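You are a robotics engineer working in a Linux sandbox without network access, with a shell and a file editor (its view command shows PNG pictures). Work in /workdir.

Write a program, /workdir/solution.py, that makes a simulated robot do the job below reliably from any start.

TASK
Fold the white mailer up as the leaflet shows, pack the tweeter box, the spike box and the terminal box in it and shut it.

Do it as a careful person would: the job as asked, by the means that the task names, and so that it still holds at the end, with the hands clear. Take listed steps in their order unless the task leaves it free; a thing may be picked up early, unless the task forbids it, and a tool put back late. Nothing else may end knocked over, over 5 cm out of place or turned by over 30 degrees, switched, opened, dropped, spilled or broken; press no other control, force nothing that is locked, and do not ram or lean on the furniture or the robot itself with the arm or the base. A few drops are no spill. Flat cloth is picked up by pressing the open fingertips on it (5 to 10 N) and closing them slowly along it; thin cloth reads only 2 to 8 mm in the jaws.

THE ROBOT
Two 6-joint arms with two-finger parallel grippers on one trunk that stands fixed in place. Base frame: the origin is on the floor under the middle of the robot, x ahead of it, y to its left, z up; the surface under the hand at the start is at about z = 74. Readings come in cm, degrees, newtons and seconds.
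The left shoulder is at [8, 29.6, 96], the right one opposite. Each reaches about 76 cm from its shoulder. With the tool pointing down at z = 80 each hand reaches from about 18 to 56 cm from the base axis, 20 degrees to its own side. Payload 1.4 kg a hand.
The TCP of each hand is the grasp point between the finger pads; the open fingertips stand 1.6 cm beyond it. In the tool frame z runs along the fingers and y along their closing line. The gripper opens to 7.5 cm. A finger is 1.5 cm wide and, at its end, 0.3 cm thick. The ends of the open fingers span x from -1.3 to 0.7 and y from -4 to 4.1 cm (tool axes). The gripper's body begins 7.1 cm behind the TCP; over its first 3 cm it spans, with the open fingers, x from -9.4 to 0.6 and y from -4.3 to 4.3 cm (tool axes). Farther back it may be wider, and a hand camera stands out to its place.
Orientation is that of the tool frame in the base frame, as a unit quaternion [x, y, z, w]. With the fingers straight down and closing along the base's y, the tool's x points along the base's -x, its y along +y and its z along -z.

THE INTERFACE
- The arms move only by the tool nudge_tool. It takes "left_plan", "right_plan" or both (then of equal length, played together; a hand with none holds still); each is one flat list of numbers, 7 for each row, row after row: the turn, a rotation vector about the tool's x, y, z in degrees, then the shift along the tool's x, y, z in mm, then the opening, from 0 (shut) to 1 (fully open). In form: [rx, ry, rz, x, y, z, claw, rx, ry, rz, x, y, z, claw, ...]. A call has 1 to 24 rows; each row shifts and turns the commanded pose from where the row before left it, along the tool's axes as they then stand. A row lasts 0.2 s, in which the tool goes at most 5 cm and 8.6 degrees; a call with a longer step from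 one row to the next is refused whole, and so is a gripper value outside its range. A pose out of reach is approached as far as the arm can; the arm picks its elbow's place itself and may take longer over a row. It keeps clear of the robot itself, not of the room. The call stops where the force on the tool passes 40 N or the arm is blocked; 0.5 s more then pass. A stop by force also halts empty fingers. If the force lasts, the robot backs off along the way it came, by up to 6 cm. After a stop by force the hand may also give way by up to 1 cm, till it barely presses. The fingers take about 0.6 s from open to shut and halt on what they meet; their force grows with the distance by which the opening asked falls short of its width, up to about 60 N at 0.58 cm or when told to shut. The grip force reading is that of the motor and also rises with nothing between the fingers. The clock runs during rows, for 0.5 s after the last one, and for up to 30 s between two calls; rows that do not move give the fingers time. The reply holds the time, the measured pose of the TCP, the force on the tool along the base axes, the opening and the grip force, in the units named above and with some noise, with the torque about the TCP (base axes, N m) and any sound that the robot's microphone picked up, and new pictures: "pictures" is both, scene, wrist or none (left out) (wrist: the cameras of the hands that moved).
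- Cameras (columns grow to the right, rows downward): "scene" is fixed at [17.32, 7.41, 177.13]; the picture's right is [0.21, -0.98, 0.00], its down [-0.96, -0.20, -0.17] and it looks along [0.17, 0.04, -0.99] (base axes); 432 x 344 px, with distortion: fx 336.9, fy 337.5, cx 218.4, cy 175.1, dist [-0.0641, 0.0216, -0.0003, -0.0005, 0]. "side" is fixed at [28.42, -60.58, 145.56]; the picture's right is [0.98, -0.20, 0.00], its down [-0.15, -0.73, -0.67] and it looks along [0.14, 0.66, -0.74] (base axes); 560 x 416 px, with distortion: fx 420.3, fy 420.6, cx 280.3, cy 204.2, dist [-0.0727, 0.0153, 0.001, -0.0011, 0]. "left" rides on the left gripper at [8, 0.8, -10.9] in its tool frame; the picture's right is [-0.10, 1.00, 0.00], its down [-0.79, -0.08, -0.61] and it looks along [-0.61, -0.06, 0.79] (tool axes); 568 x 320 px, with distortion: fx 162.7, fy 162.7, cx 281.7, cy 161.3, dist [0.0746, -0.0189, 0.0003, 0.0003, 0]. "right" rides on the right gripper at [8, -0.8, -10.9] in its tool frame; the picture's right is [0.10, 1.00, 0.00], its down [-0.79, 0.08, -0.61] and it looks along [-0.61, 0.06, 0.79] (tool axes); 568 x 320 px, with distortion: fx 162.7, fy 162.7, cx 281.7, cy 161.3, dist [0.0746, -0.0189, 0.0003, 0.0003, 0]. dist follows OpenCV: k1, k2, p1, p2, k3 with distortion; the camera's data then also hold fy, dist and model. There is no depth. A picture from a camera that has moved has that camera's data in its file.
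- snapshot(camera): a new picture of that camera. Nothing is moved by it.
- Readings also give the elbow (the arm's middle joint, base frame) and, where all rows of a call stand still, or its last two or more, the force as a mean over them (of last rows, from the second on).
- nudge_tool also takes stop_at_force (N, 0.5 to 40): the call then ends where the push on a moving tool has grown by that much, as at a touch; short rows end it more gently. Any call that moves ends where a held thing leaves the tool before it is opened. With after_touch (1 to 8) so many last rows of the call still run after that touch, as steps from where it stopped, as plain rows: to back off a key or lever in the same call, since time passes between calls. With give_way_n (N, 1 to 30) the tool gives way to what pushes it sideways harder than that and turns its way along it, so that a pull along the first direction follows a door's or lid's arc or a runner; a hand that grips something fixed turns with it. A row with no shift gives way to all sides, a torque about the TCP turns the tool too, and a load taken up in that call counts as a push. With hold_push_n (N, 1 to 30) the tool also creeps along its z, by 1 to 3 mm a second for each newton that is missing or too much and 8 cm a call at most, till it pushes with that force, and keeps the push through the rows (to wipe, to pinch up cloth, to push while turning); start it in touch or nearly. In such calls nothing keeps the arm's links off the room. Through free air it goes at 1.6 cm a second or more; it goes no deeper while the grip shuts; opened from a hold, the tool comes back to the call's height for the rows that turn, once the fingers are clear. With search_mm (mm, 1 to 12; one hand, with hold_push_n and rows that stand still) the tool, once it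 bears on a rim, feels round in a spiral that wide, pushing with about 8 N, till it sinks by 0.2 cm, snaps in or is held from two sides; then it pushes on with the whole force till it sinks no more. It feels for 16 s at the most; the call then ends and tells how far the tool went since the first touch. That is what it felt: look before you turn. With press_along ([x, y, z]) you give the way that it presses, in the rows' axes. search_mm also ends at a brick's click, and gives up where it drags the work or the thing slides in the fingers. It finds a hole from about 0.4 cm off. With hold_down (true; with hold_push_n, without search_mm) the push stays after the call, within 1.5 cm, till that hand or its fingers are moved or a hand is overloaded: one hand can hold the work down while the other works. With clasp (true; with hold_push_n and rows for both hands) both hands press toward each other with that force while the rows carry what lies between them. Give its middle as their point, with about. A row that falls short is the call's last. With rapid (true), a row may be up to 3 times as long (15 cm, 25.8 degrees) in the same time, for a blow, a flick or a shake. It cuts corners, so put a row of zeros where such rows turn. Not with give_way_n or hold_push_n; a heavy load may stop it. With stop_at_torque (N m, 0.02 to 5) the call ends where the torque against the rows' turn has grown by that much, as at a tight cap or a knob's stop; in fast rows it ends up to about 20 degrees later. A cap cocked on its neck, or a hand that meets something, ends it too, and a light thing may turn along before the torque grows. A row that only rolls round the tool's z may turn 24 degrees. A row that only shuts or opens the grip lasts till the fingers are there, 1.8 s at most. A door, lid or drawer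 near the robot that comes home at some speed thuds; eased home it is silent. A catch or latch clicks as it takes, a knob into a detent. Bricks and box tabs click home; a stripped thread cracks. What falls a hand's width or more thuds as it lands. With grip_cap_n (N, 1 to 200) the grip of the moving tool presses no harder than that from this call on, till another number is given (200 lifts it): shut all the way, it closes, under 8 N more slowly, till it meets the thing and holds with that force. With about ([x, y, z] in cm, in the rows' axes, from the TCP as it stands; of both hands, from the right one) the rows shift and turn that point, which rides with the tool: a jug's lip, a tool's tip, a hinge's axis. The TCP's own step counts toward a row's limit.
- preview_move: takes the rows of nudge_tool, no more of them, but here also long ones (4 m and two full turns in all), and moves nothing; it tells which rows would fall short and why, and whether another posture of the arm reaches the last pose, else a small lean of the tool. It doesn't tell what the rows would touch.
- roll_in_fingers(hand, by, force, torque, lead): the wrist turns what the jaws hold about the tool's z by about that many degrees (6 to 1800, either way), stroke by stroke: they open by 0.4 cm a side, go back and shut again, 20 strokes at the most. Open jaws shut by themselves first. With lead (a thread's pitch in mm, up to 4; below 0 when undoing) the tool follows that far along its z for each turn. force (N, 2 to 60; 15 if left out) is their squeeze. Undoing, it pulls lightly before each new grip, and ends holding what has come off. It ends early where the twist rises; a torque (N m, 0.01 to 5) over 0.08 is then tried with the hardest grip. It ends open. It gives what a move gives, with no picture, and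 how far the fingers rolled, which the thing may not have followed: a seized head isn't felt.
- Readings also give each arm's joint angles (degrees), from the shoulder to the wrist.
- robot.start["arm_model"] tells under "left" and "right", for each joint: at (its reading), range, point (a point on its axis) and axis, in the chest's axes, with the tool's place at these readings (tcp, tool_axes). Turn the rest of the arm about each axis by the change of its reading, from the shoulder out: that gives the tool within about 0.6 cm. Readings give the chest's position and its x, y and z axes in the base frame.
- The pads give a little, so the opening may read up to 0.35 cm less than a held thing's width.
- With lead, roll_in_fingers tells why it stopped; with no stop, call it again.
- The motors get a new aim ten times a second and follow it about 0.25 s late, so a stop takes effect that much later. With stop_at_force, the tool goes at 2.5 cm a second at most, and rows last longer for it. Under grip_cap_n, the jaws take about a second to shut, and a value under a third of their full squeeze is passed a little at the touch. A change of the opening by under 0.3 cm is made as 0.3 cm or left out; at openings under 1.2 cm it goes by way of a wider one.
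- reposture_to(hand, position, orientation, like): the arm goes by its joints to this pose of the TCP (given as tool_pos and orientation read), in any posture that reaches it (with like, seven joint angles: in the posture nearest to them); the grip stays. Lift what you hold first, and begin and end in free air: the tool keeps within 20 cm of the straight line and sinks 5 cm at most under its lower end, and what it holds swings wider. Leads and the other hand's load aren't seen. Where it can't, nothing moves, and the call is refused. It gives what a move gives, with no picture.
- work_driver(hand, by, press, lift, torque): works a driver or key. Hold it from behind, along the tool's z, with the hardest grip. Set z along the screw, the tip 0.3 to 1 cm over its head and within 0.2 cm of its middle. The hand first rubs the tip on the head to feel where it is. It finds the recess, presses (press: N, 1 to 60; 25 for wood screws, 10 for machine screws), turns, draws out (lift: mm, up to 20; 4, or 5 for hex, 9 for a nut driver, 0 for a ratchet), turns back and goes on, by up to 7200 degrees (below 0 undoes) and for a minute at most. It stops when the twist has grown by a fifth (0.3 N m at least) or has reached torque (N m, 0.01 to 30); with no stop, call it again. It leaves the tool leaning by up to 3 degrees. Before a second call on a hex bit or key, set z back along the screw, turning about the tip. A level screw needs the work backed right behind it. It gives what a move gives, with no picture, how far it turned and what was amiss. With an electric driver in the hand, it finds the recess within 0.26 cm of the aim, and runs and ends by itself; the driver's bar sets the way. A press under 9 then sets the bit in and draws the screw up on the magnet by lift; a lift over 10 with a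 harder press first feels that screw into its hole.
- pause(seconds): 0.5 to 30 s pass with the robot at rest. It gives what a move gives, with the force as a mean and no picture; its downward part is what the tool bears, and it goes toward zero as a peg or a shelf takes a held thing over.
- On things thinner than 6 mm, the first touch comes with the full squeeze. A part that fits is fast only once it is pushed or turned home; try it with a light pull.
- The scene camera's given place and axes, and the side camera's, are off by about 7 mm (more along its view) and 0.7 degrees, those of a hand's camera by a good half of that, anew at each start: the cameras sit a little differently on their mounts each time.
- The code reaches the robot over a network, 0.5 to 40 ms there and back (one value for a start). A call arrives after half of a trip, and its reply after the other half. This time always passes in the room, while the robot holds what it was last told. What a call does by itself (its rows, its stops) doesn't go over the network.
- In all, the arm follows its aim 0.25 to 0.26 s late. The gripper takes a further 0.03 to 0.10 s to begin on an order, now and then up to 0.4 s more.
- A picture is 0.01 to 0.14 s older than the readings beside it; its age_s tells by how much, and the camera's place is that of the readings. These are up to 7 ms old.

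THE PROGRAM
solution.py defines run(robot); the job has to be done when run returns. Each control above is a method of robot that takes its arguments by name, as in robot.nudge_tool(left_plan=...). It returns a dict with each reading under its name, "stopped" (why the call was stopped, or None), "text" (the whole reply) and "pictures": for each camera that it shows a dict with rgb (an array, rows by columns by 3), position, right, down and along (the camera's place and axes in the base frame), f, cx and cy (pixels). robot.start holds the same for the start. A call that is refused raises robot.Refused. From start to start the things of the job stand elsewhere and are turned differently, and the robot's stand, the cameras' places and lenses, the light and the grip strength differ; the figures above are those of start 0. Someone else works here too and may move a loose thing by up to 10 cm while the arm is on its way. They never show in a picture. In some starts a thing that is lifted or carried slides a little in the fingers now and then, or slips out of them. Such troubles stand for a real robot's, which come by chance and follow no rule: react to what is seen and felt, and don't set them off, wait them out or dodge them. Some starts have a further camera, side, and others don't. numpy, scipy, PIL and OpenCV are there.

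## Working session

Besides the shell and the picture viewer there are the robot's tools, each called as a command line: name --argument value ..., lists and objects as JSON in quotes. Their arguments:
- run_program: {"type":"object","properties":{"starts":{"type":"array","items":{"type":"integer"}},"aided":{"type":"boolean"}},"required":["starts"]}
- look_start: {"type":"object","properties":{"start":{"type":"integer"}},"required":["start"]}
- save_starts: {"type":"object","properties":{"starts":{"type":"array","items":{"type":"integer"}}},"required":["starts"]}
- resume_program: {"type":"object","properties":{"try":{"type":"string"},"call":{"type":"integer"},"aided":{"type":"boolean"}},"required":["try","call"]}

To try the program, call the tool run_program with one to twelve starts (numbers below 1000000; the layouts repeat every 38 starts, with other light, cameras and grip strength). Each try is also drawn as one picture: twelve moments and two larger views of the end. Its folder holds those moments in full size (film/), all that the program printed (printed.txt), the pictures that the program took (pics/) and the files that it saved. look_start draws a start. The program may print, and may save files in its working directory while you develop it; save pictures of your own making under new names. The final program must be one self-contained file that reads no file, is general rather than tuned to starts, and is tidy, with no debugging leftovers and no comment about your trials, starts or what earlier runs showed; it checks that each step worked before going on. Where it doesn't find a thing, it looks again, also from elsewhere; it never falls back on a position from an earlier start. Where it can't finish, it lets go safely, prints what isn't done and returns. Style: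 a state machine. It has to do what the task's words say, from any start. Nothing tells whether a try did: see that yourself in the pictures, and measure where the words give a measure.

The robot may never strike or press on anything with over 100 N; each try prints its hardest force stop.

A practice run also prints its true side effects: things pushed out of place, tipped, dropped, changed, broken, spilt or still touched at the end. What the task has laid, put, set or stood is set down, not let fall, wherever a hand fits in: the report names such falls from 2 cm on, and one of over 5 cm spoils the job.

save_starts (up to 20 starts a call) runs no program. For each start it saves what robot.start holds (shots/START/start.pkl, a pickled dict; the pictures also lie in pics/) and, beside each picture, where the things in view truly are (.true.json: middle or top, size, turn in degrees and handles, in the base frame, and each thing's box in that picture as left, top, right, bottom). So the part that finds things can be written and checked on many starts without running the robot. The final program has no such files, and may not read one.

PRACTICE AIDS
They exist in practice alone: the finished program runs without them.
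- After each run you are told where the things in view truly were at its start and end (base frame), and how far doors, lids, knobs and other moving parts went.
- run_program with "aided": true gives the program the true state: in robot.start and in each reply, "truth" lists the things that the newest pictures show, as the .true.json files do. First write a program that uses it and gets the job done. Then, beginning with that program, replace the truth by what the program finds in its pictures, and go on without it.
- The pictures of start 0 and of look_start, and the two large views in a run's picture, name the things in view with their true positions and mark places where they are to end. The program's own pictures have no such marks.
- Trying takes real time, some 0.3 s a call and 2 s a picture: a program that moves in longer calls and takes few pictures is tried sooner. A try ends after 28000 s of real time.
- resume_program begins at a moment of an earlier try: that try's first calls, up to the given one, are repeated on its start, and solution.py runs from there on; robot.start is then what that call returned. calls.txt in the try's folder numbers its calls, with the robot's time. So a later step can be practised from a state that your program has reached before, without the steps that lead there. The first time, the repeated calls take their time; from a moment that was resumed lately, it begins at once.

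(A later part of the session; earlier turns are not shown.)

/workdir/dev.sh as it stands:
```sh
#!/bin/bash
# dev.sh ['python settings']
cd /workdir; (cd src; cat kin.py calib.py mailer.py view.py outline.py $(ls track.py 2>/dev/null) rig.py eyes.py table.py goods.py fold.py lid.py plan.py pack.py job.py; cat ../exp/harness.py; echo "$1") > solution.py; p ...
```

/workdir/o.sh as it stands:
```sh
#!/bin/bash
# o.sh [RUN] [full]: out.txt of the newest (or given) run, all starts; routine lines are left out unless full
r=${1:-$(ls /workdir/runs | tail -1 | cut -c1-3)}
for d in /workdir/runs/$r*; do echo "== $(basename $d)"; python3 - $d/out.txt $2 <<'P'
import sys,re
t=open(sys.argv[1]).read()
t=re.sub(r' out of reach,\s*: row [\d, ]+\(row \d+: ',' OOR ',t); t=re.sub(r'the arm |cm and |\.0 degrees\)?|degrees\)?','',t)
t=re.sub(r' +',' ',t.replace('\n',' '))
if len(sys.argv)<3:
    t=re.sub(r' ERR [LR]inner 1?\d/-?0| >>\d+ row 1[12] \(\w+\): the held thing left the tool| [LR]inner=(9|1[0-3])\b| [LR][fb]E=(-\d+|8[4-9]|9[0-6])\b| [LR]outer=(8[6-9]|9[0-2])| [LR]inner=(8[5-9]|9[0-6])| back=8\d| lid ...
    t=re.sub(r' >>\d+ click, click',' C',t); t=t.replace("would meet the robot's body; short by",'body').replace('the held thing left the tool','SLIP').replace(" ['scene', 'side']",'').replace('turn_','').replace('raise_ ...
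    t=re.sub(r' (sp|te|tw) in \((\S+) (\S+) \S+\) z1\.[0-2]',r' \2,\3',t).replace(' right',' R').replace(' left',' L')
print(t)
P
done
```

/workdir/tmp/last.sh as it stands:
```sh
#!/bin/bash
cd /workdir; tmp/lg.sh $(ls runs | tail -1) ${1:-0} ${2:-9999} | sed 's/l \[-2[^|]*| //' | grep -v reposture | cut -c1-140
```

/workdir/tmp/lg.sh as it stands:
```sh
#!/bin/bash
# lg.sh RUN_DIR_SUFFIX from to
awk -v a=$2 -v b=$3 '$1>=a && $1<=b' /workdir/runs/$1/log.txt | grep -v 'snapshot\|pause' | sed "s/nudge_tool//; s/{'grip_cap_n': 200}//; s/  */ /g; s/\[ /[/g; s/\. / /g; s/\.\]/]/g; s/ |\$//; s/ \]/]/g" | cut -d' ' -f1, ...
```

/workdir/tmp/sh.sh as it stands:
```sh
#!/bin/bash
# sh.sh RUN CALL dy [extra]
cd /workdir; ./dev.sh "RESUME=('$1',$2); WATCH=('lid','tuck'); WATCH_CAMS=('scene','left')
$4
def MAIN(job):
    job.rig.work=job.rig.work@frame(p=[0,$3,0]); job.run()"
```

resume_program --try "104_start64" --call 580 --aided true

```text
start 64: the program ran to its end; ended at 952 s after 43 calls; force stops 0; side effects: none; picture: runs/122_start64/film.png
truly, at the start (base frame, cm): white mailer middle [27.1, 9.8, 74.1], turned -94.0 degrees; tweeter box middle [24.7, 43.1, 74.9], turned -5.0 degrees; white mailer inside top [27.5, 9.8, 74.3], turned -94.0 degrees; spike box middle [33.2, -30.6, 74.8], turned -93.0 degrees; terminal box middle [35.9, -16.9, 74.8], turned 94.0 degrees; white mailer right outer wall middle [26.2, -4.2, 74.1], turned to -0.0 degrees (shut 90.0, open 0.0); white mailer right wall top middle [25.9, -8.1, 74.1], turned to 0.0 degrees (shut 90.0, open 0.0); white mailer right inner wall middle [25.7, -12.0, 74.1], turned to 0.0 degrees (shut 90.0, open 0.0); white mailer right back ear middle [35.7, -3.4, 74.1], turned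 to 0.0 degrees (shut 90.0, open 0.0); white mailer right front ear middle [16.9, -2.2, 74.1], turned to -0.0 degrees (shut 90.0, open 0.0); white mailer back wall middle [36.6, 9.2, 74.1], turned to -0.0 degrees (shut 90.0, open 0.0); white mailer left outer wall middle [28.0, 23.8, 74.1], turned to -0.0 degrees (shut 90.0, open 0.0); white mailer right lid wing middle [45.2, -3.3, 74.1], turned to 0.0 degrees (shut 90.0, open 0.0); white mailer front wall middle [17.6, 10.4, 74.1], turned to -0.0 degrees (shut 90.0, open 0.0); white mailer left wall top middle [28.2, 27.8, 74.1], turned to 0.0 degrees (shut 90.0, open 0.0); white mailer left back ear middle [37.3, 21.8, 74.1], turned to 0.0 degrees (shut 90.0, open 0.0)
truly, at the end (base frame, cm): white mailer left wall top middle [39.7, 10.9, 81.5], turned to 78.9 degrees (shut 90.0, open 0.0); white mailer right wall top middle [40.1, -9.1, 81.5], turned to 78.1 degrees (shut 90.0, open 0.0); white mailer left outer wall middle [39.7, 11.3, 77.8], turned to 89.7 degrees (shut 90.0, open 0.0); white mailer right outer wall middle [40.1, -9.4, 77.8], turned to 89.7 degrees (shut 90.0, open 0.0); white mailer left inner wall middle [39.7, 10.6, 78.0], turned to 100.4 degrees (shut 90.0, open 0.0); white mailer left lid wing middle [39.9, 10.1, 78.5], turned to 91.4 degrees (shut 90.0, open 0.0); white mailer right inner wall middle [40.1, -8.7, 78.0], turned to 101.3 degrees (shut 90.0, open 0.0); white mailer right lid wing middle [40.2, -8.1, 78.5], turned to 93.4 degrees (shut 90.0, open 0.0); red plug middle [43.8, -50.6, 74.7], turned -90.0 degrees; red lead middle [31.4, -53.0, 74.3]; white mailer lid middle [39.9, 0.9, 81.2], turned to 91.3 degrees (shut 90.0, open 0.0); white mailer front wall middle [34.0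, 0.8, 77.8], turned to 89.3 degrees (shut 90.0, open 0.0); red plug middle [43.8, -55.4, 74.7], turned -90.0 degrees; white mailer back wall middle [45.7, 1.0, 77.8], turned to 91.0 degrees (shut 90.0, open 0.0); test amplifier middle [58.5, -55.5, 77.7], turned -90.0 degrees
truly, parts that move: white mailer right outer wall turns from 90 (shut) to 0 (open) degrees: -0 at the start, -0 to 89.7 on the way, 89.7 at the end; white mailer right wall top turns from 90 (shut) to 0 (open) degrees: 0 at the start, 0 to 78.6 on the way, 78.1 at the end; white mailer right inner wall turns from 90 (shut) to 0 (open) degrees: 0 at the start, 0 to 101.3 on the way, 101.3 at the end; white mailer right back ear turns from 90 (shut) to 0 (open) degrees: 0 at the start, 0 to 0 on the way, 0 at the end; white mailer right front ear turns from 90 (shut) to 0 (open) degrees: -0 at the start, -0 to -0 on the way, -0 at the end; white mailer back wall turns from 90 (shut) to 0 (open) degrees: -0 at the start, -0 to 91 on the way, 91 at the end; white mailer left outer wall turns from 90 (shut) to 0 (open) degrees: -0 at the start, -0 to 89.7 on the way, 89.7 at the end; white mailer right lid wing turns from 90 (shut) to 0 (open) degrees: 0 at the start, 0 to 93.5 on the way, 93.4 at the end
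DONE
```

```bash
cd /workdir; ./o.sh; tmp/sh.sh 104_start64 580 -0.8
```

```text
== 122_start64
#580 shut G0.1 111(111)/43,112 lid=90 tuck=86 DONE t=952 real 56 
```

resume_program --try "104_start64" --call 580 --aided true

```text
start 64: the program ran to its end; ended at 956 s after 50 calls; force stops 0; side effects: none; picture: runs/123_start64/film.png
truly, at the start (base frame, cm): white mailer middle [27.1, 9.8, 74.1], turned -94.0 degrees; tweeter box middle [24.7, 43.1, 74.9], turned -5.0 degrees; white mailer inside top [27.5, 9.8, 74.3], turned -94.0 degrees; spike box middle [33.2, -30.6, 74.8], turned -93.0 degrees; terminal box middle [35.9, -16.9, 74.8], turned 94.0 degrees; white mailer right outer wall middle [26.2, -4.2, 74.1], turned to -0.0 degrees (shut 90.0, open 0.0); white mailer right wall top middle [25.9, -8.1, 74.1], turned to 0.0 degrees (shut 90.0, open 0.0); white mailer right inner wall middle [25.7, -12.0, 74.1], turned to 0.0 degrees (shut 90.0, open 0.0); white mailer right back ear middle [35.7, -3.4, 74.1], turned to 0.0 degrees (shut 90.0, open 0.0); white mailer right front ear middle [16.9, -2.2, 74.1], turned to -0.0 degrees (shut 90.0, open 0.0); white mailer back wall middle [36.6, 9.2, 74.1], turned to -0.0 degrees (shut 90.0, open 0.0); white mailer left outer wall middle [28.0, 23.8, 74.1], turned to -0.0 degrees (shut 90.0, open 0.0); white mailer right lid wing middle [45.2, -3.3, 74.1], turned to 0.0 degrees (shut 90.0, open 0.0); white mailer front wall middle [17.6, 10.4, 74.1], turned to -0.0 degrees (shut 90.0, open 0.0); white mailer left wall top middle [28.2, 27.8, 74.1], turned to 0.0 degrees (shut 90.0, open 0.0); white mailer left back ear middle [37.3, 21.8, 74.1], turned to 0.0 degrees (shut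 90.0, open 0.0)
truly, at the end (base frame, cm): white mailer middle [39.9, 0.9, 74.1], turned -89.0 degrees; tweeter box middle [40.3, 1.1, 75.2], turned -90.0 degrees; spike box middle [39.9, 6.8, 75.1], turned -179.0 degrees; terminal box middle [40.3, -4.7, 75.1], turned 1.0 degrees; white mailer left wall top middle [39.7, 11.0, 81.5], turned to 79.0 degrees (shut 90.0, open 0.0); white mailer left lid wing middle [39.3, 10.1, 82.5], turned to 91.4 degrees (shut 90.0, open 0.0); white mailer right wall top middle [40.1, -9.1, 81.5], turned to 78.1 degrees (shut 90.0, open 0.0); white mailer right lid wing middle [39.6, -8.1, 82.5], turned to 93.3 degrees (shut 90.0, open 0.0); white mailer left outer wall middle [39.7, 11.3, 77.8], turned to 89.7 degrees (shut 90.0, open 0.0); white mailer right outer wall middle [40.1, -9.4, 77.8], turned to 89.7 degrees (shut 90.0, open 0.0); white mailer tuck flap middle [33.1, 0.8, 87.5], turned to 44.3 degrees (shut 90.0, open 0.0); red plug middle [43.8, -50.6, 74.7], turned -90.0 degrees; white mailer lid middle [41.0, 1.0, 84.8], turned to 53.7 degrees (shut 90.0, open 0.0); red lead middle [31.4, -53.0, 74.3]; white mailer front wall middle [34.1, 0.8, 77.8], turned to 91.0 degrees (shut 90.0, open 0.0); red plug middle [43.8, -55.4, 74.7], turned -90.0 degrees
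truly, parts that move: white mailer right outer wall turns from 90 (shut) to 0 (open) degrees: -0 at the start, -0 to 89.7 on the way, 89.7 at the end; white mailer right wall top turns from 90 (shut) to 0 (open) degrees: 0 at the start, 0 to 78.6 on the way, 78.1 at the end; white mailer right inner wall turns from 90 (shut) to 0 (open) degrees: 0 at the start, 0 to 101.2 on the way, 101.2 at the end; white mailer right back ear turns from 90 (shut) to 0 (open) degrees: 0 at the start, 0 to 0 on the way, 0 at the end; white mailer right front ear turns from 90 (shut) to 0 (open) degrees: -0 at the start, -0 to -0 on the way, -0 at the end; white mailer back wall turns from 90 (shut) to 0 (open) degrees: -0 at the start, -0 to 91.1 on the way, 91 at the end; white mailer left outer wall turns from 90 (shut) to 0 (open) degrees: -0 at the start, -0 to 89.7 on the way, 89.7 at the end; white mailer right lid wing turns from 90 (shut) to 0 (open) degrees: 0 at the start, 0 to 93.5 on the way, 93.3 at the end
GIVE UP the tuck has come down outside the front wall
```

```bash
cd /workdir; ./o.sh; tmp/lg.sh 104_start63 101 125 | cut -c1-260; ./o.sh 104_start63 | cut -c1-900
```

```text
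== 123_start64
#580 shut G? 108(110)/48,94 G? 113(115)/48,99 lid=56 tuck=42 Lwing=111 ERR Lwing 111/91 GIVE UP the tuck has come down outside the front wall t=956 real 97 
102 l [41.7 13.1 77.6] z [-5 2] aim [41.6 13.2 77.6] F [0 0 1] g 0.0 | r [34.3 -23.5 77.6] z [-5 -1] aim [34.2 -23.6 77.6] F [1 -2 1] g 0.0 | 
103 l [39.3 10.6 74] z [-4 2] aim [36.6 8.9 72.7] F [5 4 7] g 0.0 | r [33.2 -20.5 74] z [-3 -2] aim [32.1 -17.9 73.1] F [3 -5 7] g 0.0 | 
104 l [32.1 13.1 74] z [-3 1] aim [30.9 12.2 73.1] F [2 1 6] g 0.0 | r [43.6 -16 74] z [-10 -6] aim [46.5 -11.5 72.5] F [-6 -7 7] g 0.0 | 
105 l [25.7 9 74] z [-2 6] aim [27 4.9 73.5] F [-0 5 6] g 0.0 | r [51.8 -7.4 73.8] z [13 -2] aim [51.7 0.4 71.2] F [-0 -8 14] g 0.0 | 
106 l [24.1 5.2 74] z [-4 6] aim [26.5 1.2 73.5] F [-3 5 5] g 0.0 | r [53.4 -3.7 73.8] z [21 0] aim [51.5 4.2 70.4] F [-2 -10 16] g 0.0 | 
107 l [23.8 5.6 74.2] z [-5 7] aim [26.6 0.4 73.5] F [0 -1 -1] g 0.0 | r [53.5 -4.6 74.1] z [21 -2] aim [54.2 7.2 70.4] F [1 1 1] g 0.0 | 
108 l [24 4.3 74] z [-4 6] aim [26.6 0.4 73.5] F [-4 5 4] g 0.0 | r [55.2 2.9 74] z [24 13] aim [54.2 7.2 70.4] F [0 -2 3] g 0.0 | 
109 l [24 4.3 74] z [-4 6] aim [26.6 0.4 73.5] F [-2 5 4] g 0.0 | r [55.2 2.9 74] z [24 13] aim [54.2 7.2 70.4] F [-1 -3 3] g 0.0 | 
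110 l [24 4.3 74] z [-4 6] aim [26.6 0.4 73.5] F [-4 4 5] g 0.0 | r [55.2 2.9 74] z [24 13] aim [54.2 7.2 70.4] F [0 -3 3] g 0.0 | 
111 l [24 4.3 74] z [-4 6] aim [26.6 0.4 73.5] F [-4 5 4] g 0.0 | r [55.2 2.9 74] z [24 13] aim [54.2 7.2 70.4] F [1 -3 3] g 0.0 | 
112 l [24 4.3 74] z [-4 6] aim [26.6 0.4 73.5] F [-5 5 4] g 0.0 | r [55.2 2.9 74] z [24 13] aim [54.2 7.2 70.4] F [1 -3 3] g 0.0 | 
113 l [23.9 4.2 74.1] z [-4 6] aim [23 4.5 81] F [0 1 1] g 0.0 | r [55.2 2.9 74] z [23 13] aim [56.1 3.1 81] F [0 -4 4] g 0.0 | 
114 l [22.9 4.6 78.3] z [-4 6] aim [23 4.5 81] F [0 -1 -0] g 0.0 | r [54.1 3.3 77.1] z [17 13] aim [56.1 3.1 81] F [-1 -0 -1] g 0.0 | 
115 l [22.9 4.6 78.3] z [-4 6] aim [23 4.5 81] F [0 -1 -2] g 0.0 | r [54.1 3.3 77.1] z [17 13] aim [56.1 3.1 81] F [0 0 -1] g 0.0 | 
116 l [35.5 29.1 93.5] z [10 -0] aim [35.3 29 93.4] F [-2 0 -1] g 0.0 | r [35.4 -29.1 94] z [11 1] aim [35.3 -29 93.4] F [0 -0 1] g 0.0 | 
117 reposture_to {'hand': 'left', 'position': [34.5532108952218, 29.278248194057632, 95.33668079832601], 'like': [0.2, 6.7, 0.0, 103.5, 62.9, 86.7, -2.9], 'orientation': [0.022263711509769416, 0.9973702632831599, -0.021464842650504176, 0.06554498911647802]} 
118 reposture_to {'hand': 'right', 'position': [34.26395063422973, -29.578484690546322, 95.01318177639044], 'like': [0.7, 3.4, 0.0, 106.1, 60.3, 90.0, 2.2], 'orientation': [0.016793996240762287, 0.9969315440041105, -0.006739464188703954, 0.07615797976768335]} 
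124 r [2.5 -23.7 19.7] z [10 2] aim [2.6 -23.5 19.4] F [-0 -0 -0] g 7.5 | 
== 104_start63
#0 survey table 18.5 -49.5 58.5 (40.0 -3.0 0) (29.8 -3.5 -102) #77 park tweeter L (42.0 46.0 24) #101 blank >>107 row 1 (left): was blocked (hand on something outside) >>108 L OOR would meet the other arm; short by 0.8 1 >>108 R OOR would meet the other arm; short by 2.9 5 >>109 R OOR would meet the other arm; short by 2.8 4 >>110 R OOR would meet the other arm; short by 2.8 4 >>111 R OOR would meet the other arm; short by 2.8 4 >>112 R OOR would meet the other arm; short by 3.1 4 >>113 R OOR would meet the other arm; short by 0.9 0 >>114 L OOR would meet the other arm; short by 1.0 0 >>115 L OOR would meet the other arm; short by 3.2 1 moved to (37.2 -5.4 -11) #128 blank moved to (40.6 -2.5 1) #144 rfront front=17 #164 rback lid=7 #184 sback #209 sfront #230 slide moved (0.0 -0.6 1) #246 ears R ERR LbE -28/-38 #274 ears L #302 roll R >>323 row 3 (right): SLIP C #341 roll L C #380 pack s
```

```bash
cd /workdir; ls runs/123_start64/*.pkl; cat src/track.py; cat off.py; cat tmp/g1.py
```

```text
runs/123_start64/ck_580.pkl
runs/123_start64/glance_596.pkl
runs/123_start64/glance_603.pkl
runs/123_start64/look_630.pkl


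BEARINGS = 12


def line_samples(step=0.7):
    """Points along the cut edges and creases, the way out of the panel at each, the panel's number, and which are creases."""
    found = []
    for number, (name, outline) in enumerate(OUTLINES.items()):
        for a, b in zip(outline, np.roll(outline, -1, 0)):
            n, out = round(np.linalg.norm(b - a) / step), np.cross(unit(b - a), Z)
            for p in np.linspace(a, b, 2 * n + 1)[1::2]:
                beyond = [other for other in PANELS if depth_inside(OUTLINES[other], p + 0.04 * out) > 0]
                if not beyond or beyond[0] == PANELS[name][0]:
                    found.append((p, out, number, bool(beyond)))
    return [np.array(column) for column in zip(*found)]


def panel_map():
    """The number of the panel at each square millimetre of the flat blank."""
    points = grid(np.arange(-30, 30, 0.1), np.arange(-20, 40, 0.1), 0) + 0.05
    numbers = np.full(points.shape[:2], -1, np.int8)
    for number, outline in enumerate(OUTLINES.values()):
        numbers[depth_inside(outline, points) > -0.03] = number
    return numbers


def carriers(name):
    """The folds that move a panel."""
    return [name.replace("top", "inner")] + carriers(PANELS[name][0]) if name else []


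LINES, LINE_OUTS, LINE_OWNERS, CREASED = line_samples()
PANEL_MAP = panel_map()
LID_FRONT = (LINE_OWNERS == list(PANELS).index("tuck")) & CREASED
CARRIED_BY = {fold: np.array([fold in carriers(name) for name in PANELS]) for fold in FOLDS}


def edge_filter(angle, across):
    y, x = np.mgrid[-6:7, -6:7]
    u, v = x * math.cos(angle) + y * math.sin(angle), y * math.cos(angle) - x * math.sin(angle)
    kernel = v * np.exp(-0.5 * (u / 2.5) ** 2 - 0.5 * (v / across) ** 2)
    return (2 * kernel / np.abs(kernel).sum()).astype(np.float32)


class EdgeMap:
    """For each pixel of a view, freed of its lens's distortion, and each bearing: the evidence for an edge there."""

    def __init__(self, view):
        self.view, self.pose = view, view.pose
        pixels = grid(np.arange(view.size[1]), np.arange(view.size[0]), 0)[..., 1::-1]
        rays = np.dstack([(pixels - view.centre) / view.focal, np.ones(pixels.shape[:2])]) @ view.pose[:3, :3].T
        eye = view.pose[:3, 3]
        points = eye + rays * ((eye[2] - TABLE) / np.maximum(-rays[..., 2:], 0.3))
        seen = cv2.resize(cv2.erode(view.sees(points[2::4, 2::4]).astype(np.uint8), None, borderValue=0), view.size, interpolation=0)
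        r, g, b = np.moveaxis(np.log(view.sample(view.project(points)) + 12), -1, 0)
        light, red = (r + g + b) / 3, r - b
        steps = np.array([np.hypot(cv2.filter2D(light, -1, edge_filter(a, 0.8)), 2 * cv2.filter2D(red, -1, edge_filter(a, 1.1)))
                          for a in np.arange(BEARINGS) * math.pi / BEARINGS])
        clutter = cv2.GaussianBlur(steps.min(0), None, 4)
        maps = []
        for step in steps:
            peak = np.maximum(0, step - 0.8 * cv2.GaussianBlur(step, None, 3))
            maps.append(peak / (peak + 0.02 + 2 * clutter))
        self.sharp = np.array([(cv2.GaussianBlur(m, None, 0.8) - 0.2) * seen for m in maps])
        self.soft = np.array([(cv2.GaussianBlur(cv2.dilate(m, None), None, 1.5) - 0.3) * seen for m in maps])

    def pixels(self, points):
        p = (points - self.pose[:3, 3]) @ self.pose[:3, :3]
        return p[..., :2] / np.maximum(p[..., 2:], 1.0) * self.view.focal + self.view.centre

    def lines(self, frames, chosen):
        """For sets of panel frames: where the chosen line samples are in space, their bearing and their weight here."""
        F = frames[:, LINE_OWNERS[chosen]]
        R, normal = F[..., :3, :3], F[..., :3, 2]
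        points, out = np.einsum("npij,pj->npi", R, LINES[chosen]) + F[..., :3, 3], np.einsum("npij,pj->npi", R, LINE_OUTS[chosen])
        eye = self.pose[:3, 3]
        local = (points[:, None] - frames[:, :, None, :3, 3]) @ frames[..., :3, :3]
        e = (eye - frames[:, :, None, :3, 3]) @ frames[..., :3, :3]
        back = (CARD / 2 - local[..., 2]) / (e[..., 2] - local[..., 2] + 1e-6)
        cells = np.clip((local[..., :2] + back[..., None] * (e - local)[..., :2] + (30, 20)) * 10, 0, 599).astype(int)
        before = back * np.linalg.norm(eye - points, axis=-1)[:, None]
        hidden = ((before > 0.2) & (back < 1) & (PANEL_MAP[cells[..., 0], cells[..., 1]] == np.arange(len(PANELS))[:, None])).any(1)
        averted = (((eye - points) * out).sum(-1) < 0) | CREASED[chosen]
        points = points + normal * (np.sign(((eye - points) * normal).sum(-1)) * averted * CARD / 2)[..., None]
        run = self.pixels(points + 0.7 * np.cross(out, normal)) - self.pixels(points)
        bearing = np.round(np.arctan2(run[..., 1], run[..., 0]) * BEARINGS / math.pi).astype(int) % BEARINGS
        return points, bearing, ~hidden * np.minimum(np.linalg.norm(run, axis=-1), 3) * np.where(CREASED[chosen], 0.5, 1)

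    def support(self, points, bearing, weight, sharp):
        x, y = np.moveaxis(np.clip(self.pixels(points) + 0.5, 0, self.view.size - 1).astype(int), -1, 0)
        return ((self.sharp if sharp else self.soft)[bearing, y, x] * weight).sum(-1)


class Tracker:
    """Finds the mailer's state (x, y, turn and the fold angles) for which its edges best match the views."""
    SWINGS = {"front": (0, 115, 7), "back": (0, 115, 20), "lid": (-45, 93, 16), "tuck": (-15, 120, 6), "ear": (-75, 150, 5),
              "outer": (0, 93, 12), "inner": (0, 98, 14), "wing": (-45, 150, 6)}
    NEXT = {"back": "lid", "lid": "tuck", "left outer": "left inner", "right outer": "right inner"}

    def __init__(self, views):
        self.maps = [EdgeMap(view) for view in views]
        self.guess = None

    @staticmethod
    def state(pose, folds):
        return np.array([*pose[:2, 3], yaw_of(pose), *(folds[name] for name in FOLDS)], float)

    @staticmethod
    def frames(states):
        poses = np.array([level(*state[:3]) for state in states])
        return np.stack([poses @ F for F in panel_frames(dict(zip(FOLDS, states.T[3:]))).values()], 1)

    def doubt(self, states):
        off = ((states - self.guess) / ([2, 2, 5] + [12] * len(FOLDS))) ** 2
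        return 15 * (off / (1 + off)).sum(-1)

    def scores(self, states, sharp, moving=None):
        """Edges speak for a state; card that would lie below the table, or where wood is seen from above, against it."""
        frames, chosen = self.frames(states), CARRIED_BY[moving][LINE_OWNERS] if moving else slice(None)
        owners = LINE_OWNERS[chosen]
        sunk = np.maximum(0, TABLE - 0.2 - carried(frames, owners, LINES[chosen])[..., 2])
        bare = self.maps[0].view.materials(carried(frames, owners, (LINES - LINE_OUTS)[chosen]))[0] * frames[:, owners, 2, 2] ** 2
        return sum(m.support(*m.lines(frames, chosen), sharp) for m in self.maps) - self.doubt(states) - (5 * sunk + 1.5 * bare).sum(1)

    def best(self, states, sharp, moving=None):
        return states[self.scores(np.array(states), sharp, moving).argmax()]

    def likeliest(self, guesses):
        """The best of several pairs of pose and folds."""
        self.guess = np.array([self.state(*guess) for guess in guesses])
        return guesses[self.scores(self.guess, False).argmax()]

    def shift(self, state, maps, reach, step, turns, sharp):
        """The best state with the same folds, within a reach (cm) and among the given turns."""
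        steps = np.arange(-round(reach / step), round(reach / step) + 1) * step
        shifts, found = grid(steps, steps, 0).reshape(-1, 3), []
        for angle in turns:
            turned = state + angle * np.eye(len(state))[2]
            states = turned + np.pad(shifts, [(0, 0), (0, len(FOLDS))])
            scores = -self.doubt(states)
            for m in maps:
                points, bearing, weight = m.lines(self.frames(turned[None]), slice(None))
                used = np.flatnonzero(weight[0])[::2 - sharp]
                scores += m.support(points[:, used] + shifts[:, None], bearing[:, used], weight[:, used], sharp) * (2 - sharp)
            found.append((scores.max(), states[scores.argmax()]))
        return max(found, key=lambda item: item[0])[1]

    @staticmethod
    def turned(state, name, angles, steady=None):
        """States with a fold at each of the angles; a steady fold beyond it turns the other way."""
        states = np.tile(state, (len(angles), 1))
        states[:, 3 + FOLDS.index(name)] = angles
        if steady:
            states[:, 3 + FOLDS.index(steady)] -= angles - state[3 + FOLDS.index(name)]
        return states

    @staticmethod
    def is_free(state, name):
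        """Whether a fold can swing, or is shut in by others."""
        folds, side = dict(zip(FOLDS, state[3:])), name.split()[0]
        if name in WALLS.values():
            return max(folds["left outer"], folds["right outer"]) < 80
        if name.endswith(("wing", "tuck")):
            return folds["lid"] < 75
        return not name.endswith("ear") or folds[f"{side} outer"] < 80

    def scan(self, state, name):
        """Tries a fold through its whole range."""
        low, high, radius = self.SWINGS[name.split()[-1]]
        states = self.turned(state, name, np.arange(low, high, 25 / radius))
        scores = self.scores(states, False, name)
        peaks = [k for k in np.argsort(-scores) if scores[k] == scores[max(0, k - 2):k + 3].max()]
        return self.best([state, *states[peaks[:3]]], False)

    def polish(self, state, name, sharp):
        low, high, radius = self.SWINGS[name.split()[-1]]
        angles = np.clip(state[3 + FOLDS.index(name)] + np.arange(-3, 4) * (6 if sharp else 14) / radius, low, high)
        states = [self.turned(state, name, angles, steady) for steady in {None, self.NEXT.get(name)}]
        return self.best(np.vstack(states), sharp, name)

    def seated(self, state):
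        """A lid that is nearly shut stands as high as the hands' cameras still see an edge where its front would be."""
        states = self.turned(state, "lid", np.arange(70, 93), "tuck")
        lines = [(m, *m.lines(self.frames(states), LID_FRONT)) for m in self.maps if m.view.camera in HANDS]
        evidence = np.mean([m.support(points, bearing, 1 / LID_FRONT.sum(), True) for m, points, bearing, _ in lines], 0)
        return states[np.argmax(evidence >= 0.55 * evidence.max())] if evidence.max() > 0.1 else state

    def search(self, pose, folds, loose, wide):
        """From a guess, seeks the mailer's place and tries the loose folds in turn."""
        state = self.guess = self.state(pose, folds)
        far = self.shift(state, self.maps[:1], 20 if wide else 12, 0.7, np.arange(-180, 180, 2.5) if wide else np.arange(-30, 31, 2.5), False)
        state = self.best([self.shift(start, self.maps, 1, 0.25, range(-3, 4), False) for start in (state, far)], False)
        for name in loose:
            if self.is_free(state, name):
                state = self.polish(self.scan(state, name), name, False)
            elif name in WALLS.values():
                state = self.polish(state, name, False)
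        return self.scores(state[None], False)[0], state, self.guess

    def track(self, pose, folds, expected, loose, wide):
        """After a step that was expected to change some folds: the pose, the folds, and how well their edges are seen."""
        guesses, order = [{**folds, **expected}] + [folds] * bool(expected), [*expected, *(name for name in FOLDS if name in loose)]
        _, state, self.guess = max((self.search(pose, guess, order, wide) for guess in guesses), key=lambda found: found[0])
        for step in (0.1, 0.05):
            state = self.shift(state, self.maps, 3 * step, step, np.arange(-2, 3) * 4 * step, True)
            for name in FOLDS:
                if name in order and self.is_free(state, name):
                    state = self.polish(state, name, True)
        if state[3 + FOLDS.index("lid")] > 72:
            state = self.seated(state)
        lines = [m.lines(self.frames(state[None]), slice(None)) for m in self.maps]
        quality = sum(m.support(*line, False)[0] for m, line in zip(self.maps, lines)) / sum(line[2].sum() for line in lines)
        return level(*state[:3]), dict(zip(FOLDS, state[3:])), quality
"""offline helpers"""
import sys,time,pickle,glob,os; sys.path[:0]=['/workdir']
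import tl
for f in 'kin calib mailer view outline track rig eyes table goods fold lid plan pack job'.split():
    if os.path.exists(f'/workdir/src/{f}.py'): exec(compile(open(f'/workdir/src/{f}.py').read(),f'src/{f}.py','exec'))
np.set_printoptions(precision=2,suppress=True,linewidth=170)
def unpack(d):
    v=View.__new__(View); v.__dict__.update(d); v.rgb=v.rgb.astype(np.float32)+4; v.wood=np.array([.37,.03]); return v
def setup(st):
    class R: start=tl.start(st)
    g=Rig(R); return g,Eyes(g)
def survey(st,run='078'):
    g,e=setup(st); V=[e.place(unpack(d)) for d in pickle.load(open(f'/workdir/runs/{run}_start{st}/views.pkl','rb'))]
    F=[v for v in V if v.camera not in HANDS]; H=[v for v in V if v.camera in HANDS]
    c=f'/workdir/tmp/cal_{run}_{st}.pkl'
    if os.path.exists(c):
        x,e.fixed,B=pickle.load(open(c,'rb'))
        for h in HANDS: g.arms[h].errors.x=x[h]
        for v in V: e.place(v)
    else:
        B=search_blank(F,(15,65),(-30,35),np.arange(0,360,4)); B=fit_mailer(F[:1],B,{},{},(8,4,3))[0]
        B=e.calibrate(H,F,B); pickle.dump(({h:g.arms[h].errors.x for h in HANDS},e.fixed,B),open(c,'wb'))
    x,y,a=tl.flatpose(tl.truth(st)); M=level(x,y,np.degrees(a))
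    return g,e,F,H,B,B@inverse(M)
class Unp(pickle.Unpickler):
    def persistent_load(s,i): return None if i=='robot' else globals().get(i) or globals()[i.replace('Dev','')]
def ck(run,n): return Unp(open(glob.glob(f'/workdir/runs/{run}/ck_{n}.pkl')[0],'rb')).load()
def look(run,n=None):
    d=pickle.load(open(run if n is None else f'/workdir/runs/{run}/look_{n:03d}.pkl','rb'))
    d['views']=[unpack_png(v) for v in d['views']]; return d
def unpack_png(d):
    v=View.__new__(View); v.__dict__.update(d); v.rgb=cv2.imdecode(v.rgb,1).astype(np.float32)+4; return v
exec(open('/workdir/off.py').read())
for r in sys.argv[1:]:
  for f in sorted(glob.glob('runs/%s*/glance_*.pkl'%r)):
    d=look(f); T=Tracker(d['views']); H=d['pose']@d['hand']; out=''
    for off in (0,-0.8):
        P=d['M']@frame(p=[0.15,off,0])
        held={s:between_the_fingers(shifted(inverse(P)@H,y=-s),d['opening'])[:2] for s in np.arange(-1,2.5,.1)}
        p0,f0=T.likeliest([(P@frame(p=s*Y),{**d['folds'],'lid':l,'tuck':t}) for s,(l,t) in held.items()])
        pose,folds,q=T.track(p0,f0,{},('lid','tuck'),False)
        E=inverse(d['M'])@pose; fl=between_the_fingers(inverse(pose)@H,d['opening'])
        out+=' | seed %.1f err %s %.1f seen %.0f,%.0f felt %.0f,%.0f q %.2f'%((inverse(d['M'])@p0)[1,3],E[:2,3].round(1),yaw_of(E),folds['lid'],folds['tuck'],fl[0],fl[1],q)
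    print(f[5:8],f[-7:-4],'%.0f,%.0f'%(d['true'].get('lid',0),d['true'].get('tuck',0)),out)
```

```bash
cd /workdir; tmp/last.sh
```

```text
581 r [1.1 10.3 26] z [-21 13] aim [1.3 10.2 26] F [2 -3 -1] g 7.5 | lid=-10 tuck=51 M(0.2 0.9 -1)
584 r [1.2 10.2 23.8] z [-20 13] aim [1.2 10.3 23.5] F [-3 4 1] g 7.5 | lid=-10 tuck=51 M(0.2 0.9 -1)
587 r [1.4 4.4 18.2] z [-21 0] aim [1.2 4.8 17.4] F [0 -0 2] g 7.5 | lid=10 tuck=89 M(0.2 0.9 -1)
590 r [1.3 -1 12.1] z [-16 -1] aim [1.4 -0.5 10.9] F [-2 0 6] g 5.9 | lid=48 tuck=94 M(0.2 1.0 -1)
597 r [1.3 -0.8 12.2] z [-16 -2] aim [1.2 -0 11.4] F [2 -3 3] g 5.4 | lid=48 tuck=99 M(0.2 1.0 -1)
604 r [1 -1.9 10.4] z [-16 7] aim [1.1 -1.8 9.3] F [1 -0 4] g 5.6 | lid=62 tuck=94 M(0.1 1.0 -0)
607 r [1.1 -2.7 8.2] z [-15 9] aim [1.8 -3.4 7.1] F [-0 0 3] g 5.9 | lid=80 tuck=67 M(0.1 1.0 -0)
610 r [1.2 -3 8.7] z [-15 -9] aim [1.5 -3.6 8] F [1 -1 2] g 7.5 | lid=86 tuck=56 M(0.1 1.1 -0)
613 r [0.9 -3.1 8.5] z [-15 -10] aim [1.5 -4.3 6.8] F [0 1 9] g 7.5 | lid=86 tuck=49 M(0.1 1.1 -0)
616 r [1 -3.3 8.2] z [-14 -10] aim [3.1 -6.5 3.9] F [-0 1 19] g 7.5 | lid=87 tuck=44 M(0.1 1.1 -0)
620 r [1.4 -3.3 17.8] z [-14 -10] aim [1.1 -3.4 18.2] F [1 -1 -1] g 7.5 | lid=54 tuck=44 M(0.1 1.0 -0)
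623 r [29.4 -4.1 19.2] z [-0 10] aim [29.3 -4 19.4] F [-1 1 0] g 0.0 | lid=54 tuck=44 M(0.1 1.0 -1)
```

```bash
cd /workdir; sed -i 's/job.rig.work=job.rig.work@frame/job.rig.work=job.pose=job.rig.work@frame/' tmp/sh.sh; tmp/sh.sh 104_start64 580 -0.8
```

```text
(no output)
```

resume_program --try "104_start64" --call 580 --aided true

```text
start 64: the program ran to its end; ended at 956 s after 50 calls; force stops 0; side effects: none; picture: runs/124_start64/film.png
truly, at the start (base frame, cm): white mailer middle [27.1, 9.8, 74.1], turned -94.0 degrees; tweeter box middle [24.7, 43.1, 74.9], turned -5.0 degrees; white mailer inside top [27.5, 9.8, 74.3], turned -94.0 degrees; spike box middle [33.2, -30.6, 74.8], turned -93.0 degrees; terminal box middle [35.9, -16.9, 74.8], turned 94.0 degrees; white mailer right outer wall middle [26.2, -4.2, 74.1], turned to -0.0 degrees (shut 90.0, open 0.0); white mailer right wall top middle [25.9, -8.1, 74.1], turned to 0.0 degrees (shut 90.0, open 0.0); white mailer right inner wall middle [25.7, -12.0, 74.1], turned to 0.0 degrees (shut 90.0, open 0.0); white mailer right back ear middle [35.7, -3.4, 74.1], turned to 0.0 degrees (shut 90.0, open 0.0); white mailer right front ear middle [16.9, -2.2, 74.1], turned to -0.0 degrees (shut 90.0, open 0.0); white mailer back wall middle [36.6, 9.2, 74.1], turned to -0.0 degrees (shut 90.0, open 0.0); white mailer left outer wall middle [28.0, 23.8, 74.1], turned to -0.0 degrees (shut 90.0, open 0.0); white mailer right lid wing middle [45.2, -3.3, 74.1], turned to 0.0 degrees (shut 90.0, open 0.0); white mailer front wall middle [17.6, 10.4, 74.1], turned to -0.0 degrees (shut 90.0, open 0.0); white mailer left wall top middle [28.2, 27.8, 74.1], turned to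 0.0 degrees (shut 90.0, open 0.0); white mailer left back ear middle [37.3, 21.8, 74.1], turned to 0.0 degrees (shut 90.0, open 0.0)
truly, at the end (base frame, cm): white mailer left wall top middle [40.1, 11.0, 81.5], turned to 78.9 degrees (shut 90.0, open 0.0); white mailer right wall top middle [40.4, -9.0, 81.5], turned to 78.1 degrees (shut 90.0, open 0.0); white mailer left outer wall middle [40.1, 11.3, 77.8], turned to 89.7 degrees (shut 90.0, open 0.0); white mailer right outer wall middle [40.4, -9.4, 77.8], turned to 89.7 degrees (shut 90.0, open 0.0); white mailer left inner wall middle [40.1, 10.6, 78.0], turned to 100.4 degrees (shut 90.0, open 0.0); white mailer left lid wing middle [40.3, 10.1, 78.5], turned to 91.4 degrees (shut 90.0, open 0.0); white mailer right inner wall middle [40.4, -8.6, 78.0], turned to 101.3 degrees (shut 90.0, open 0.0); white mailer right lid wing middle [40.5, -8.0, 78.5], turned to 93.4 degrees (shut 90.0, open 0.0); red plug middle [43.8, -50.6, 74.7], turned -90.0 degrees; red lead middle [31.4, -53.0, 74.3]; white mailer lid middle [40.3, 1.0, 81.2], turned to 91.3 degrees (shut 90.0, open 0.0); white mailer front wall middle [34.3, 0.9, 77.8], turned to 89.3 degrees (shut 90.0, open 0.0); red plug middle [43.8, -55.4, 74.7], turned -90.0 degrees; white mailer back wall middle [46.1, 1.1, 77.8], turned to 91.0 degrees (shut 90.0, open 0.0); test amplifier middle [58.5, -55.5, 77.7], turned -90.0 degrees
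truly, parts that move: white mailer right outer wall turns from 90 (shut) to 0 (open) degrees: -0 at the start, -0 to 89.7 on the way, 89.7 at the end; white mailer right wall top turns from 90 (shut) to 0 (open) degrees: 0 at the start, 0 to 78.6 on the way, 78.1 at the end; white mailer right inner wall turns from 90 (shut) to 0 (open) degrees: 0 at the start, 0 to 101.3 on the way, 101.3 at the end; white mailer right back ear turns from 90 (shut) to 0 (open) degrees: 0 at the start, 0 to 0 on the way, 0 at the end; white mailer right front ear turns from 90 (shut) to 0 (open) degrees: -0 at the start, -0 to -0 on the way, -0 at the end; white mailer back wall turns from 90 (shut) to 0 (open) degrees: -0 at the start, -0 to 91 on the way, 91 at the end; white mailer left outer wall turns from 90 (shut) to 0 (open) degrees: -0 at the start, -0 to 89.7 on the way, 89.7 at the end; white mailer right lid wing turns from 90 (shut) to 0 (open) degrees: 0 at the start, 0 to 93.5 on the way, 93.4 at the end
DONE
```

```bash
cd /workdir; ./o.sh; tmp/last.sh
```

```text
== 124_start64
#580 shut G0.9 93(111)/50,94 G0.4 111(120)/51,112 lid=90 tuck=86 DONE t=955 real 97 
581 r [1.2 10.4 26] z [-21 13] aim [1.3 10.2 26] F [-1 1 1] g 7.5 | lid=-10 tuck=51 M(0.2 0.9 -1)
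584 r [1.2 10.2 23.6] z [-20 12] aim [1.1 10.2 23.5] F [-3 4 1] g 7.5 | lid=-10 tuck=51 M(0.2 0.9 -1)
587 r [1.4 4.2 18.1] z [-21 -1] aim [1.2 4.8 17.4] F [0 -1 2] g 7.5 | lid=12 tuck=88 M(0.2 0.9 -1)
590 r [1.3 -1.1 12] z [-16 -1] aim [1.4 -0.5 10.9] F [-1 0 4] g 5.9 | lid=50 tuck=94 M(0.2 0.9 -1)
597 r [1.2 -1.2 11.8] z [-15 3] aim [1.1 -0.4 11.3] F [-1 -1 2] g 4.7 | lid=51 tuck=112 M(0.1 0.5 -1)
604 r [1 -2.1 10.7] z [-15 8] aim [1.2 -2 10] F [-0 -1 4] g 4.9 | lid=58 tuck=110
607 r [1 -3 8.5] z [-15 12] aim [1.9 -3.7 7.5] F [-1 0 3] g 5.2 | lid=77 tuck=100
610 r [1.2 -3.3 9] z [-15 -10] aim [1.6 -3.6 8.3] F [2 -2 2] g 7.5 | lid=83 tuck=96
613 r [1 -3.5 8.1] z [-15 -10] aim [1.5 -4.3 7.1] F [0 2 7] g 7.5 | lid=91 tuck=88
616 r [1.1 -3.7 7.9] z [-14 -11] aim [3.1 -6.5 4.1] F [-0 2 16] g 7.5 | lid=91 tuck=88
620 r [1.4 -3.7 18.2] z [-14 -10] aim [1.1 -3.7 17.9] F [-1 0 -0] g 7.5 | lid=91 tuck=88
623 r [29.3 -4.9 19.4] z [-0 10] aim [29.3 -4.9 19.4] F [-0 2 -0] g 0.0 | lid=91 ?
```

```bash
cd /workdir; for a in "104_start62 170 190" "104_start64 106 114" "104_start69 140 148"; do echo $a; tmp/lg.sh $a | grep -v reposture | cut -c1-200; done; ./o.sh 104_start62 | cut -c1-900; grep -n "def following" -A22 src/pack.py; grep -n "def loaded" -A16 src/kin.py
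```

```text
104_start62 170 190
170 l [31 43.9 75.8] z [11 -21] aim [31.1 44 75.9] F [-0 -1 1] g 7.5 | 
171 l [30.9 43.9 81.6] z [11 -21] aim [31 43.9 81.8] F [1 1 -0] g 7.5 | 
172 l [35.2 29 93.3] z [10 -0] aim [35.3 29 93.4] F [-0 0 -2] g 0.0 | 
180 l [-18.9 4.5 19.3] z [-1 10] aim [-18.9 4.6 19.4] F [0 0 -1] g 7.5 | 
182 l [38.5 27.9 77.8] z [-5 0] aim [38.8 28.3 77.6] F [1 1 1] g 0.0 | r [36.3 -9.3 77.6] z [-5 -3] aim [36 -9.1 77.6] F [-0 -0 1] g 0.0 | 
183 l [37.1 25.8 74] z [-3 1] aim [33.9 23.8 73] F [5 4 6] g 0.0 | r [34.1 -5.6 74] z [-4 -3] aim [33.2 -3.1 72.9] F [2 -5 6] g 0.0 | 
184 l [28.6 22.3 74.1] z [-6 4] aim [29.9 18.8 73.2] F [-1 5 3] g 0.0 | r [42.5 -6.4 73.9] z [-6 -3] aim [48 -1.5 72.5] F [-6 -5 9] g 0.0 | 
185 l [20.8 13.4 74.5] z [-11 12] aim [26.8 4.5 73.5] F [1 1 0] g 0.0 | r [48 -4.4 74.2] z [8 -1] aim [51.9 3.3 70.9] F [0 1 2] g 0.0 | 
186 l [24.8 5 74.1] z [-2 5] aim [26.6 1.2 73.5] F [0 -1 0] g 0.0 | r [55.3 4.4 74.5] z [25 17] aim [51.7 4.2 70.5] F [0 -0 0] g 0.0 | 
187 r [52.2 2.2 89.8] z [24 16] aim [52.3 2.4 90.6] F [-0 -0 -1] g 2.5 | 
188 l [25 4.3 90.7] z [-2 3] aim [25.2 4.3 91] F [-0 0 -1] g 2.5 | 
189 l [36 29.2 94.1] z [11 -0] aim [35.3 29 93.4] F [3 1 1] g 0.0 | r [35.6 -29 93.7] z [11 1] aim [35.3 -29 93.4] F [1 -0 -0] g 0.0 | 
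104_start64 106 114
106 l [36.8 27.3 77.4] z [-5 1] aim [36.7 27.2 77.6] F [-0 -0 0] g 0.0 | r [34.3 -10 77.4] z [-4 -3] aim [34.4 -10.2 77.6] F [1 0 1] g 0.0 | 
107 l [35.4 24.7 74] z [-3 1] aim [32.1 22.7 73.1] F [4 6 6] g 0.0 | r [32.4 -6.7 74] z [-4 -2] aim [31.6 -4.3 72.9] F [1 -6 4] g 0.0 | 
108 l [27.8 21.4 74.1] z [-6 4] aim [29 18 73.2] F [1 6 6] g 0.0 | r [41.9 -7 73.9] z [-8 -5] aim [47 -2 72.5] F [-8 -7 8] g 0.0 | 
109 l [21.1 12.1 74] z [-10 12] aim [26.7 4.3 73.6] F [-7 11 4] g 0.0 | r [47.6 -4.4 73.7] z [8 -1] aim [51.9 3.2 71] F [-9 -10 20] g 0.0 | 
110 l [22.3 8.5 74.2] z [-8 12] aim [26.7 1.2 73.5] F [-4 6 9] g 0.0 | r [47.8 -4.2 73.7] z [9 -2] aim [51.9 4.2 70.6] F [-10 -13 21] g 0.0 | 
111 l [22.1 9.1 74.5] z [-9 13] aim [28.6 -1.8 73.5] F [0 0 -1] g 0.0 | r [46.2 -6.5 74.3] z [6 -7] aim [54.9 7.2 70.6] F [-1 -1 6] g 0.0 | 
112 l [25 4.4 74.3] z [-3 6] aim [28.6 -1.8 73.5] F [-1 2 2] g 0.0 | r [52.4 3 74.2] z [18 12] aim [54.9 7.2 70.6] F [-3 -3 5] g 0.0 | 
113 l [25.1 4.5 74.3] z [-3 6] aim [28.6 -1.8 73.5] F [1 -1 -1] g 0.0 | r [52.5 2.7 74.4] z [18 12] aim [54.9 7.2 70.6] F [0 1 -0] g 0.0 | 
114 r [50.3 1.2 90.5] z [19 12] aim [50.3 1.3 90.9] F [-1 -2 -0] g 2.5 | 
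104_start69 140 148
140 l [40.5 19.8 77.7] z [-5 1] aim [40.5 19.8 77.6] F [1 0 1] g 0.0 | r [30.9 -16.6 77.5] z [-5 -2] aim [30.9 -16.4 77.6] F [-0 -1 1] g 0.0 | 
141 l [38.5 17.7 74] z [-3 1] aim [34.9 16.2 72.8] F [6 4 4] g 0.0 | r [30 -13.8 74] z [-3 -5] aim [29.8 -9.9 73.2] F [1 -7 7] g 0.0 | 
142 l [32.1 18 74] z [-2 1] aim [30.4 16.5 73.1] F [4 5 5] g 0.0 | r [41 -12.4 74] z [-13 -7] aim [45.2 -7.8 72.6] F [-7 -8 7] g 0.0 | 
143 l [23.7 11.9 74] z [-6 9] aim [27 6.1 73.5] F [-5 7 6] g 0.0 | r [47.4 -8.2 73.8] z [5 -6] aim [51.7 1.3 71.3] F [-5 -10 19] g 0.0 | 
144 l [22.3 9.4 74.1] z [-8 14] aim [26.6 1.2 73.5] F [-6 11 5] g 0.0 | r [48.2 -7.4 73.7] z [9 -8] aim [51.6 4.2 70.5] F [-8 -13 22] g 0.0 | 
145 l [21.9 10.1 74.4] z [-9 16] aim [26.8 -1.8 73.5] F [0 -0 0] g 0.0 | r [47.3 -8.6 74.4] z [7 -11] aim [54.6 7.2 70.5] F [-2 -1 3] g 0.0 | 
146 l [24.1 5 74] z [-4 7] aim [26.8 -1.8 73.5] F [-2 3 4] g 0.0 | r [53 1.6 74.2] z [19 10] aim [54.6 7.2 70.5] F [1 -2 3] g 0.0 | 
147 l [24 5.3 74.1] z [-4 7] aim [26.8 -1.8 73.5] F [0 -0 -0] g 0.0 | r [53.2 1.7 74.4] z [20 10] aim [54.6 7.2 70.5] F [-0 0 1] g 0.0 | 
148 r [50.7 0.4 89.9] z [19 10] aim [50.8 0.5 90.9] F [-2 -1 -1] g 2.5 | 
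== 104_start62
#0 survey table 17.5 -40.5 67.5 (40.0 -3.0 0) (29.2 10.4 -95) #74 park spike R (59.0 -34.0 -4) #113 park terminal R (31.0 -36.0 -13) #154 park tweeter L (31.0 44.0 119) >>160 L OOR body 0.6 0 >>161 L OOR body 1.1 0 >>162 L OOR body 1.3 1 #181 blank >>185 row 24 (right): 40 N >>186 row 8 (left): was blocked (hand on something outside) turn blank: stopped in row 8 (left hand): was blocked (hand on something outside) moved to (41.1 -3.1 -2) #212 park terminal R (31.0 -36.0 -13) #238 rfront front=18 #258 rback lid=6 #279 sback #305 sfront #326 slide #343 ears R #371 ears L #399 roll R #424 roll R #449 roll R C #485 roll L C #521 pack spike -5.6,0.4 #550 pack terminal 5.4,-0.1 #576 pack tweeter -0.3,0.2 #600 bend_tuck tuck=52 #619 wing L Lwing=91 #634 wing R Rwing=96 #649 shut lid=90 tuck=86 DONE t=1037 real 1388 
106:    def following(self, hand, points):
107-        """Poses in which the shut fingers follow points on the table, from the first for as far as they can."""
108-        arm, best = self.rig.arms[hand], []
109-
110-        def pose(point, roll):
111-            out = arm.outward(point)
112-            lean = np.interp((point - arm.kin.points[0]) @ out, [13, 19, 26, 42, 46, 50, 58, 66, 70], [-30, -8, -5, -6, -2, 8, 26, 44, 54])
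113-            return standing(point, aimed(leaning(out, lean), turn(Z, roll * SIDES[hand]) @ -out))
114-
115-        inside = value_at(self.table.inside, np.array(points))
116-        least = np.minimum.accumulate(inside)
117-        onto_the_edge = (least < 1.5) & (inside > np.maximum(least + 1, -1.5))
118-        points = points[:np.argmax(np.r_[onto_the_edge, True])]
119-        for roll in (45, 0, 90, -45, -90):
120-            way = list(takewhile(lambda T: self.reaches(hand, T, 4), (pose(point, roll) for point in points)))
121-            best = max(best, way, key=len)
122-            if len(best) == len(points):
123-                break
124-        return best
125-
126-    def drawing(self, name, busy):
127-        """A hand and a way along which its fingertip can draw a box out of the busy cells and into reach, or None."""
128-        start = self.boxes[name][:3, 3] * [1, 1, 0] + TABLE * Z
115:    def loaded(self, T, force, point):
116-        """The command under which the soft joints let the tool rest at T while it pushes at a point with a force."""
117-        q = self.solve(T)[0]
118-        L = self.links(q)
119-        torque = [np.cross(link[:3, :3] @ axis, point - apply(link, at)) @ force / 100
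120-                  for link, axis, at in zip(L, self.axes, self.points)]
121-        return self.forward(q + np.degrees(torque / self.STIFFNESS)) @ inverse(L[-1] @ self.tool) @ T
122-
123-    def spheres(self, T):
124-        """Centres and radii of spheres that roughly fill the hand (the first HAND of them) and the arm."""
125-        L, p = self.links(self.solve(T)[0]), self.points
126-        wrist, swing = apply(T, self.wrist_in_tool), apply(L[3], p[4])
127-        shoulder, elbow, pitch = apply(L[0], p[1]), apply(L[1], p[2]), apply(L[2], p[3])
128-        parts = [(apply(T, [[0, 0, 0.6], [-1.2, 0, -1.6], [4, 0, -11.8]]), 1.0),
129-                 (apply(T, [[-2.4, 0, -4], [8.3, 0, -11.3]]), 2.4),
130-                 (apply(T, [[x, y, -7.2] for x in (-7.2, -4.4, -1.6) for y in (-2.2, 2.2)]), 2.3),
131-                 (apply(T, [[-4.4, 0, -10.5], [-4.4, 0, -13.5]]), 3.0),
```

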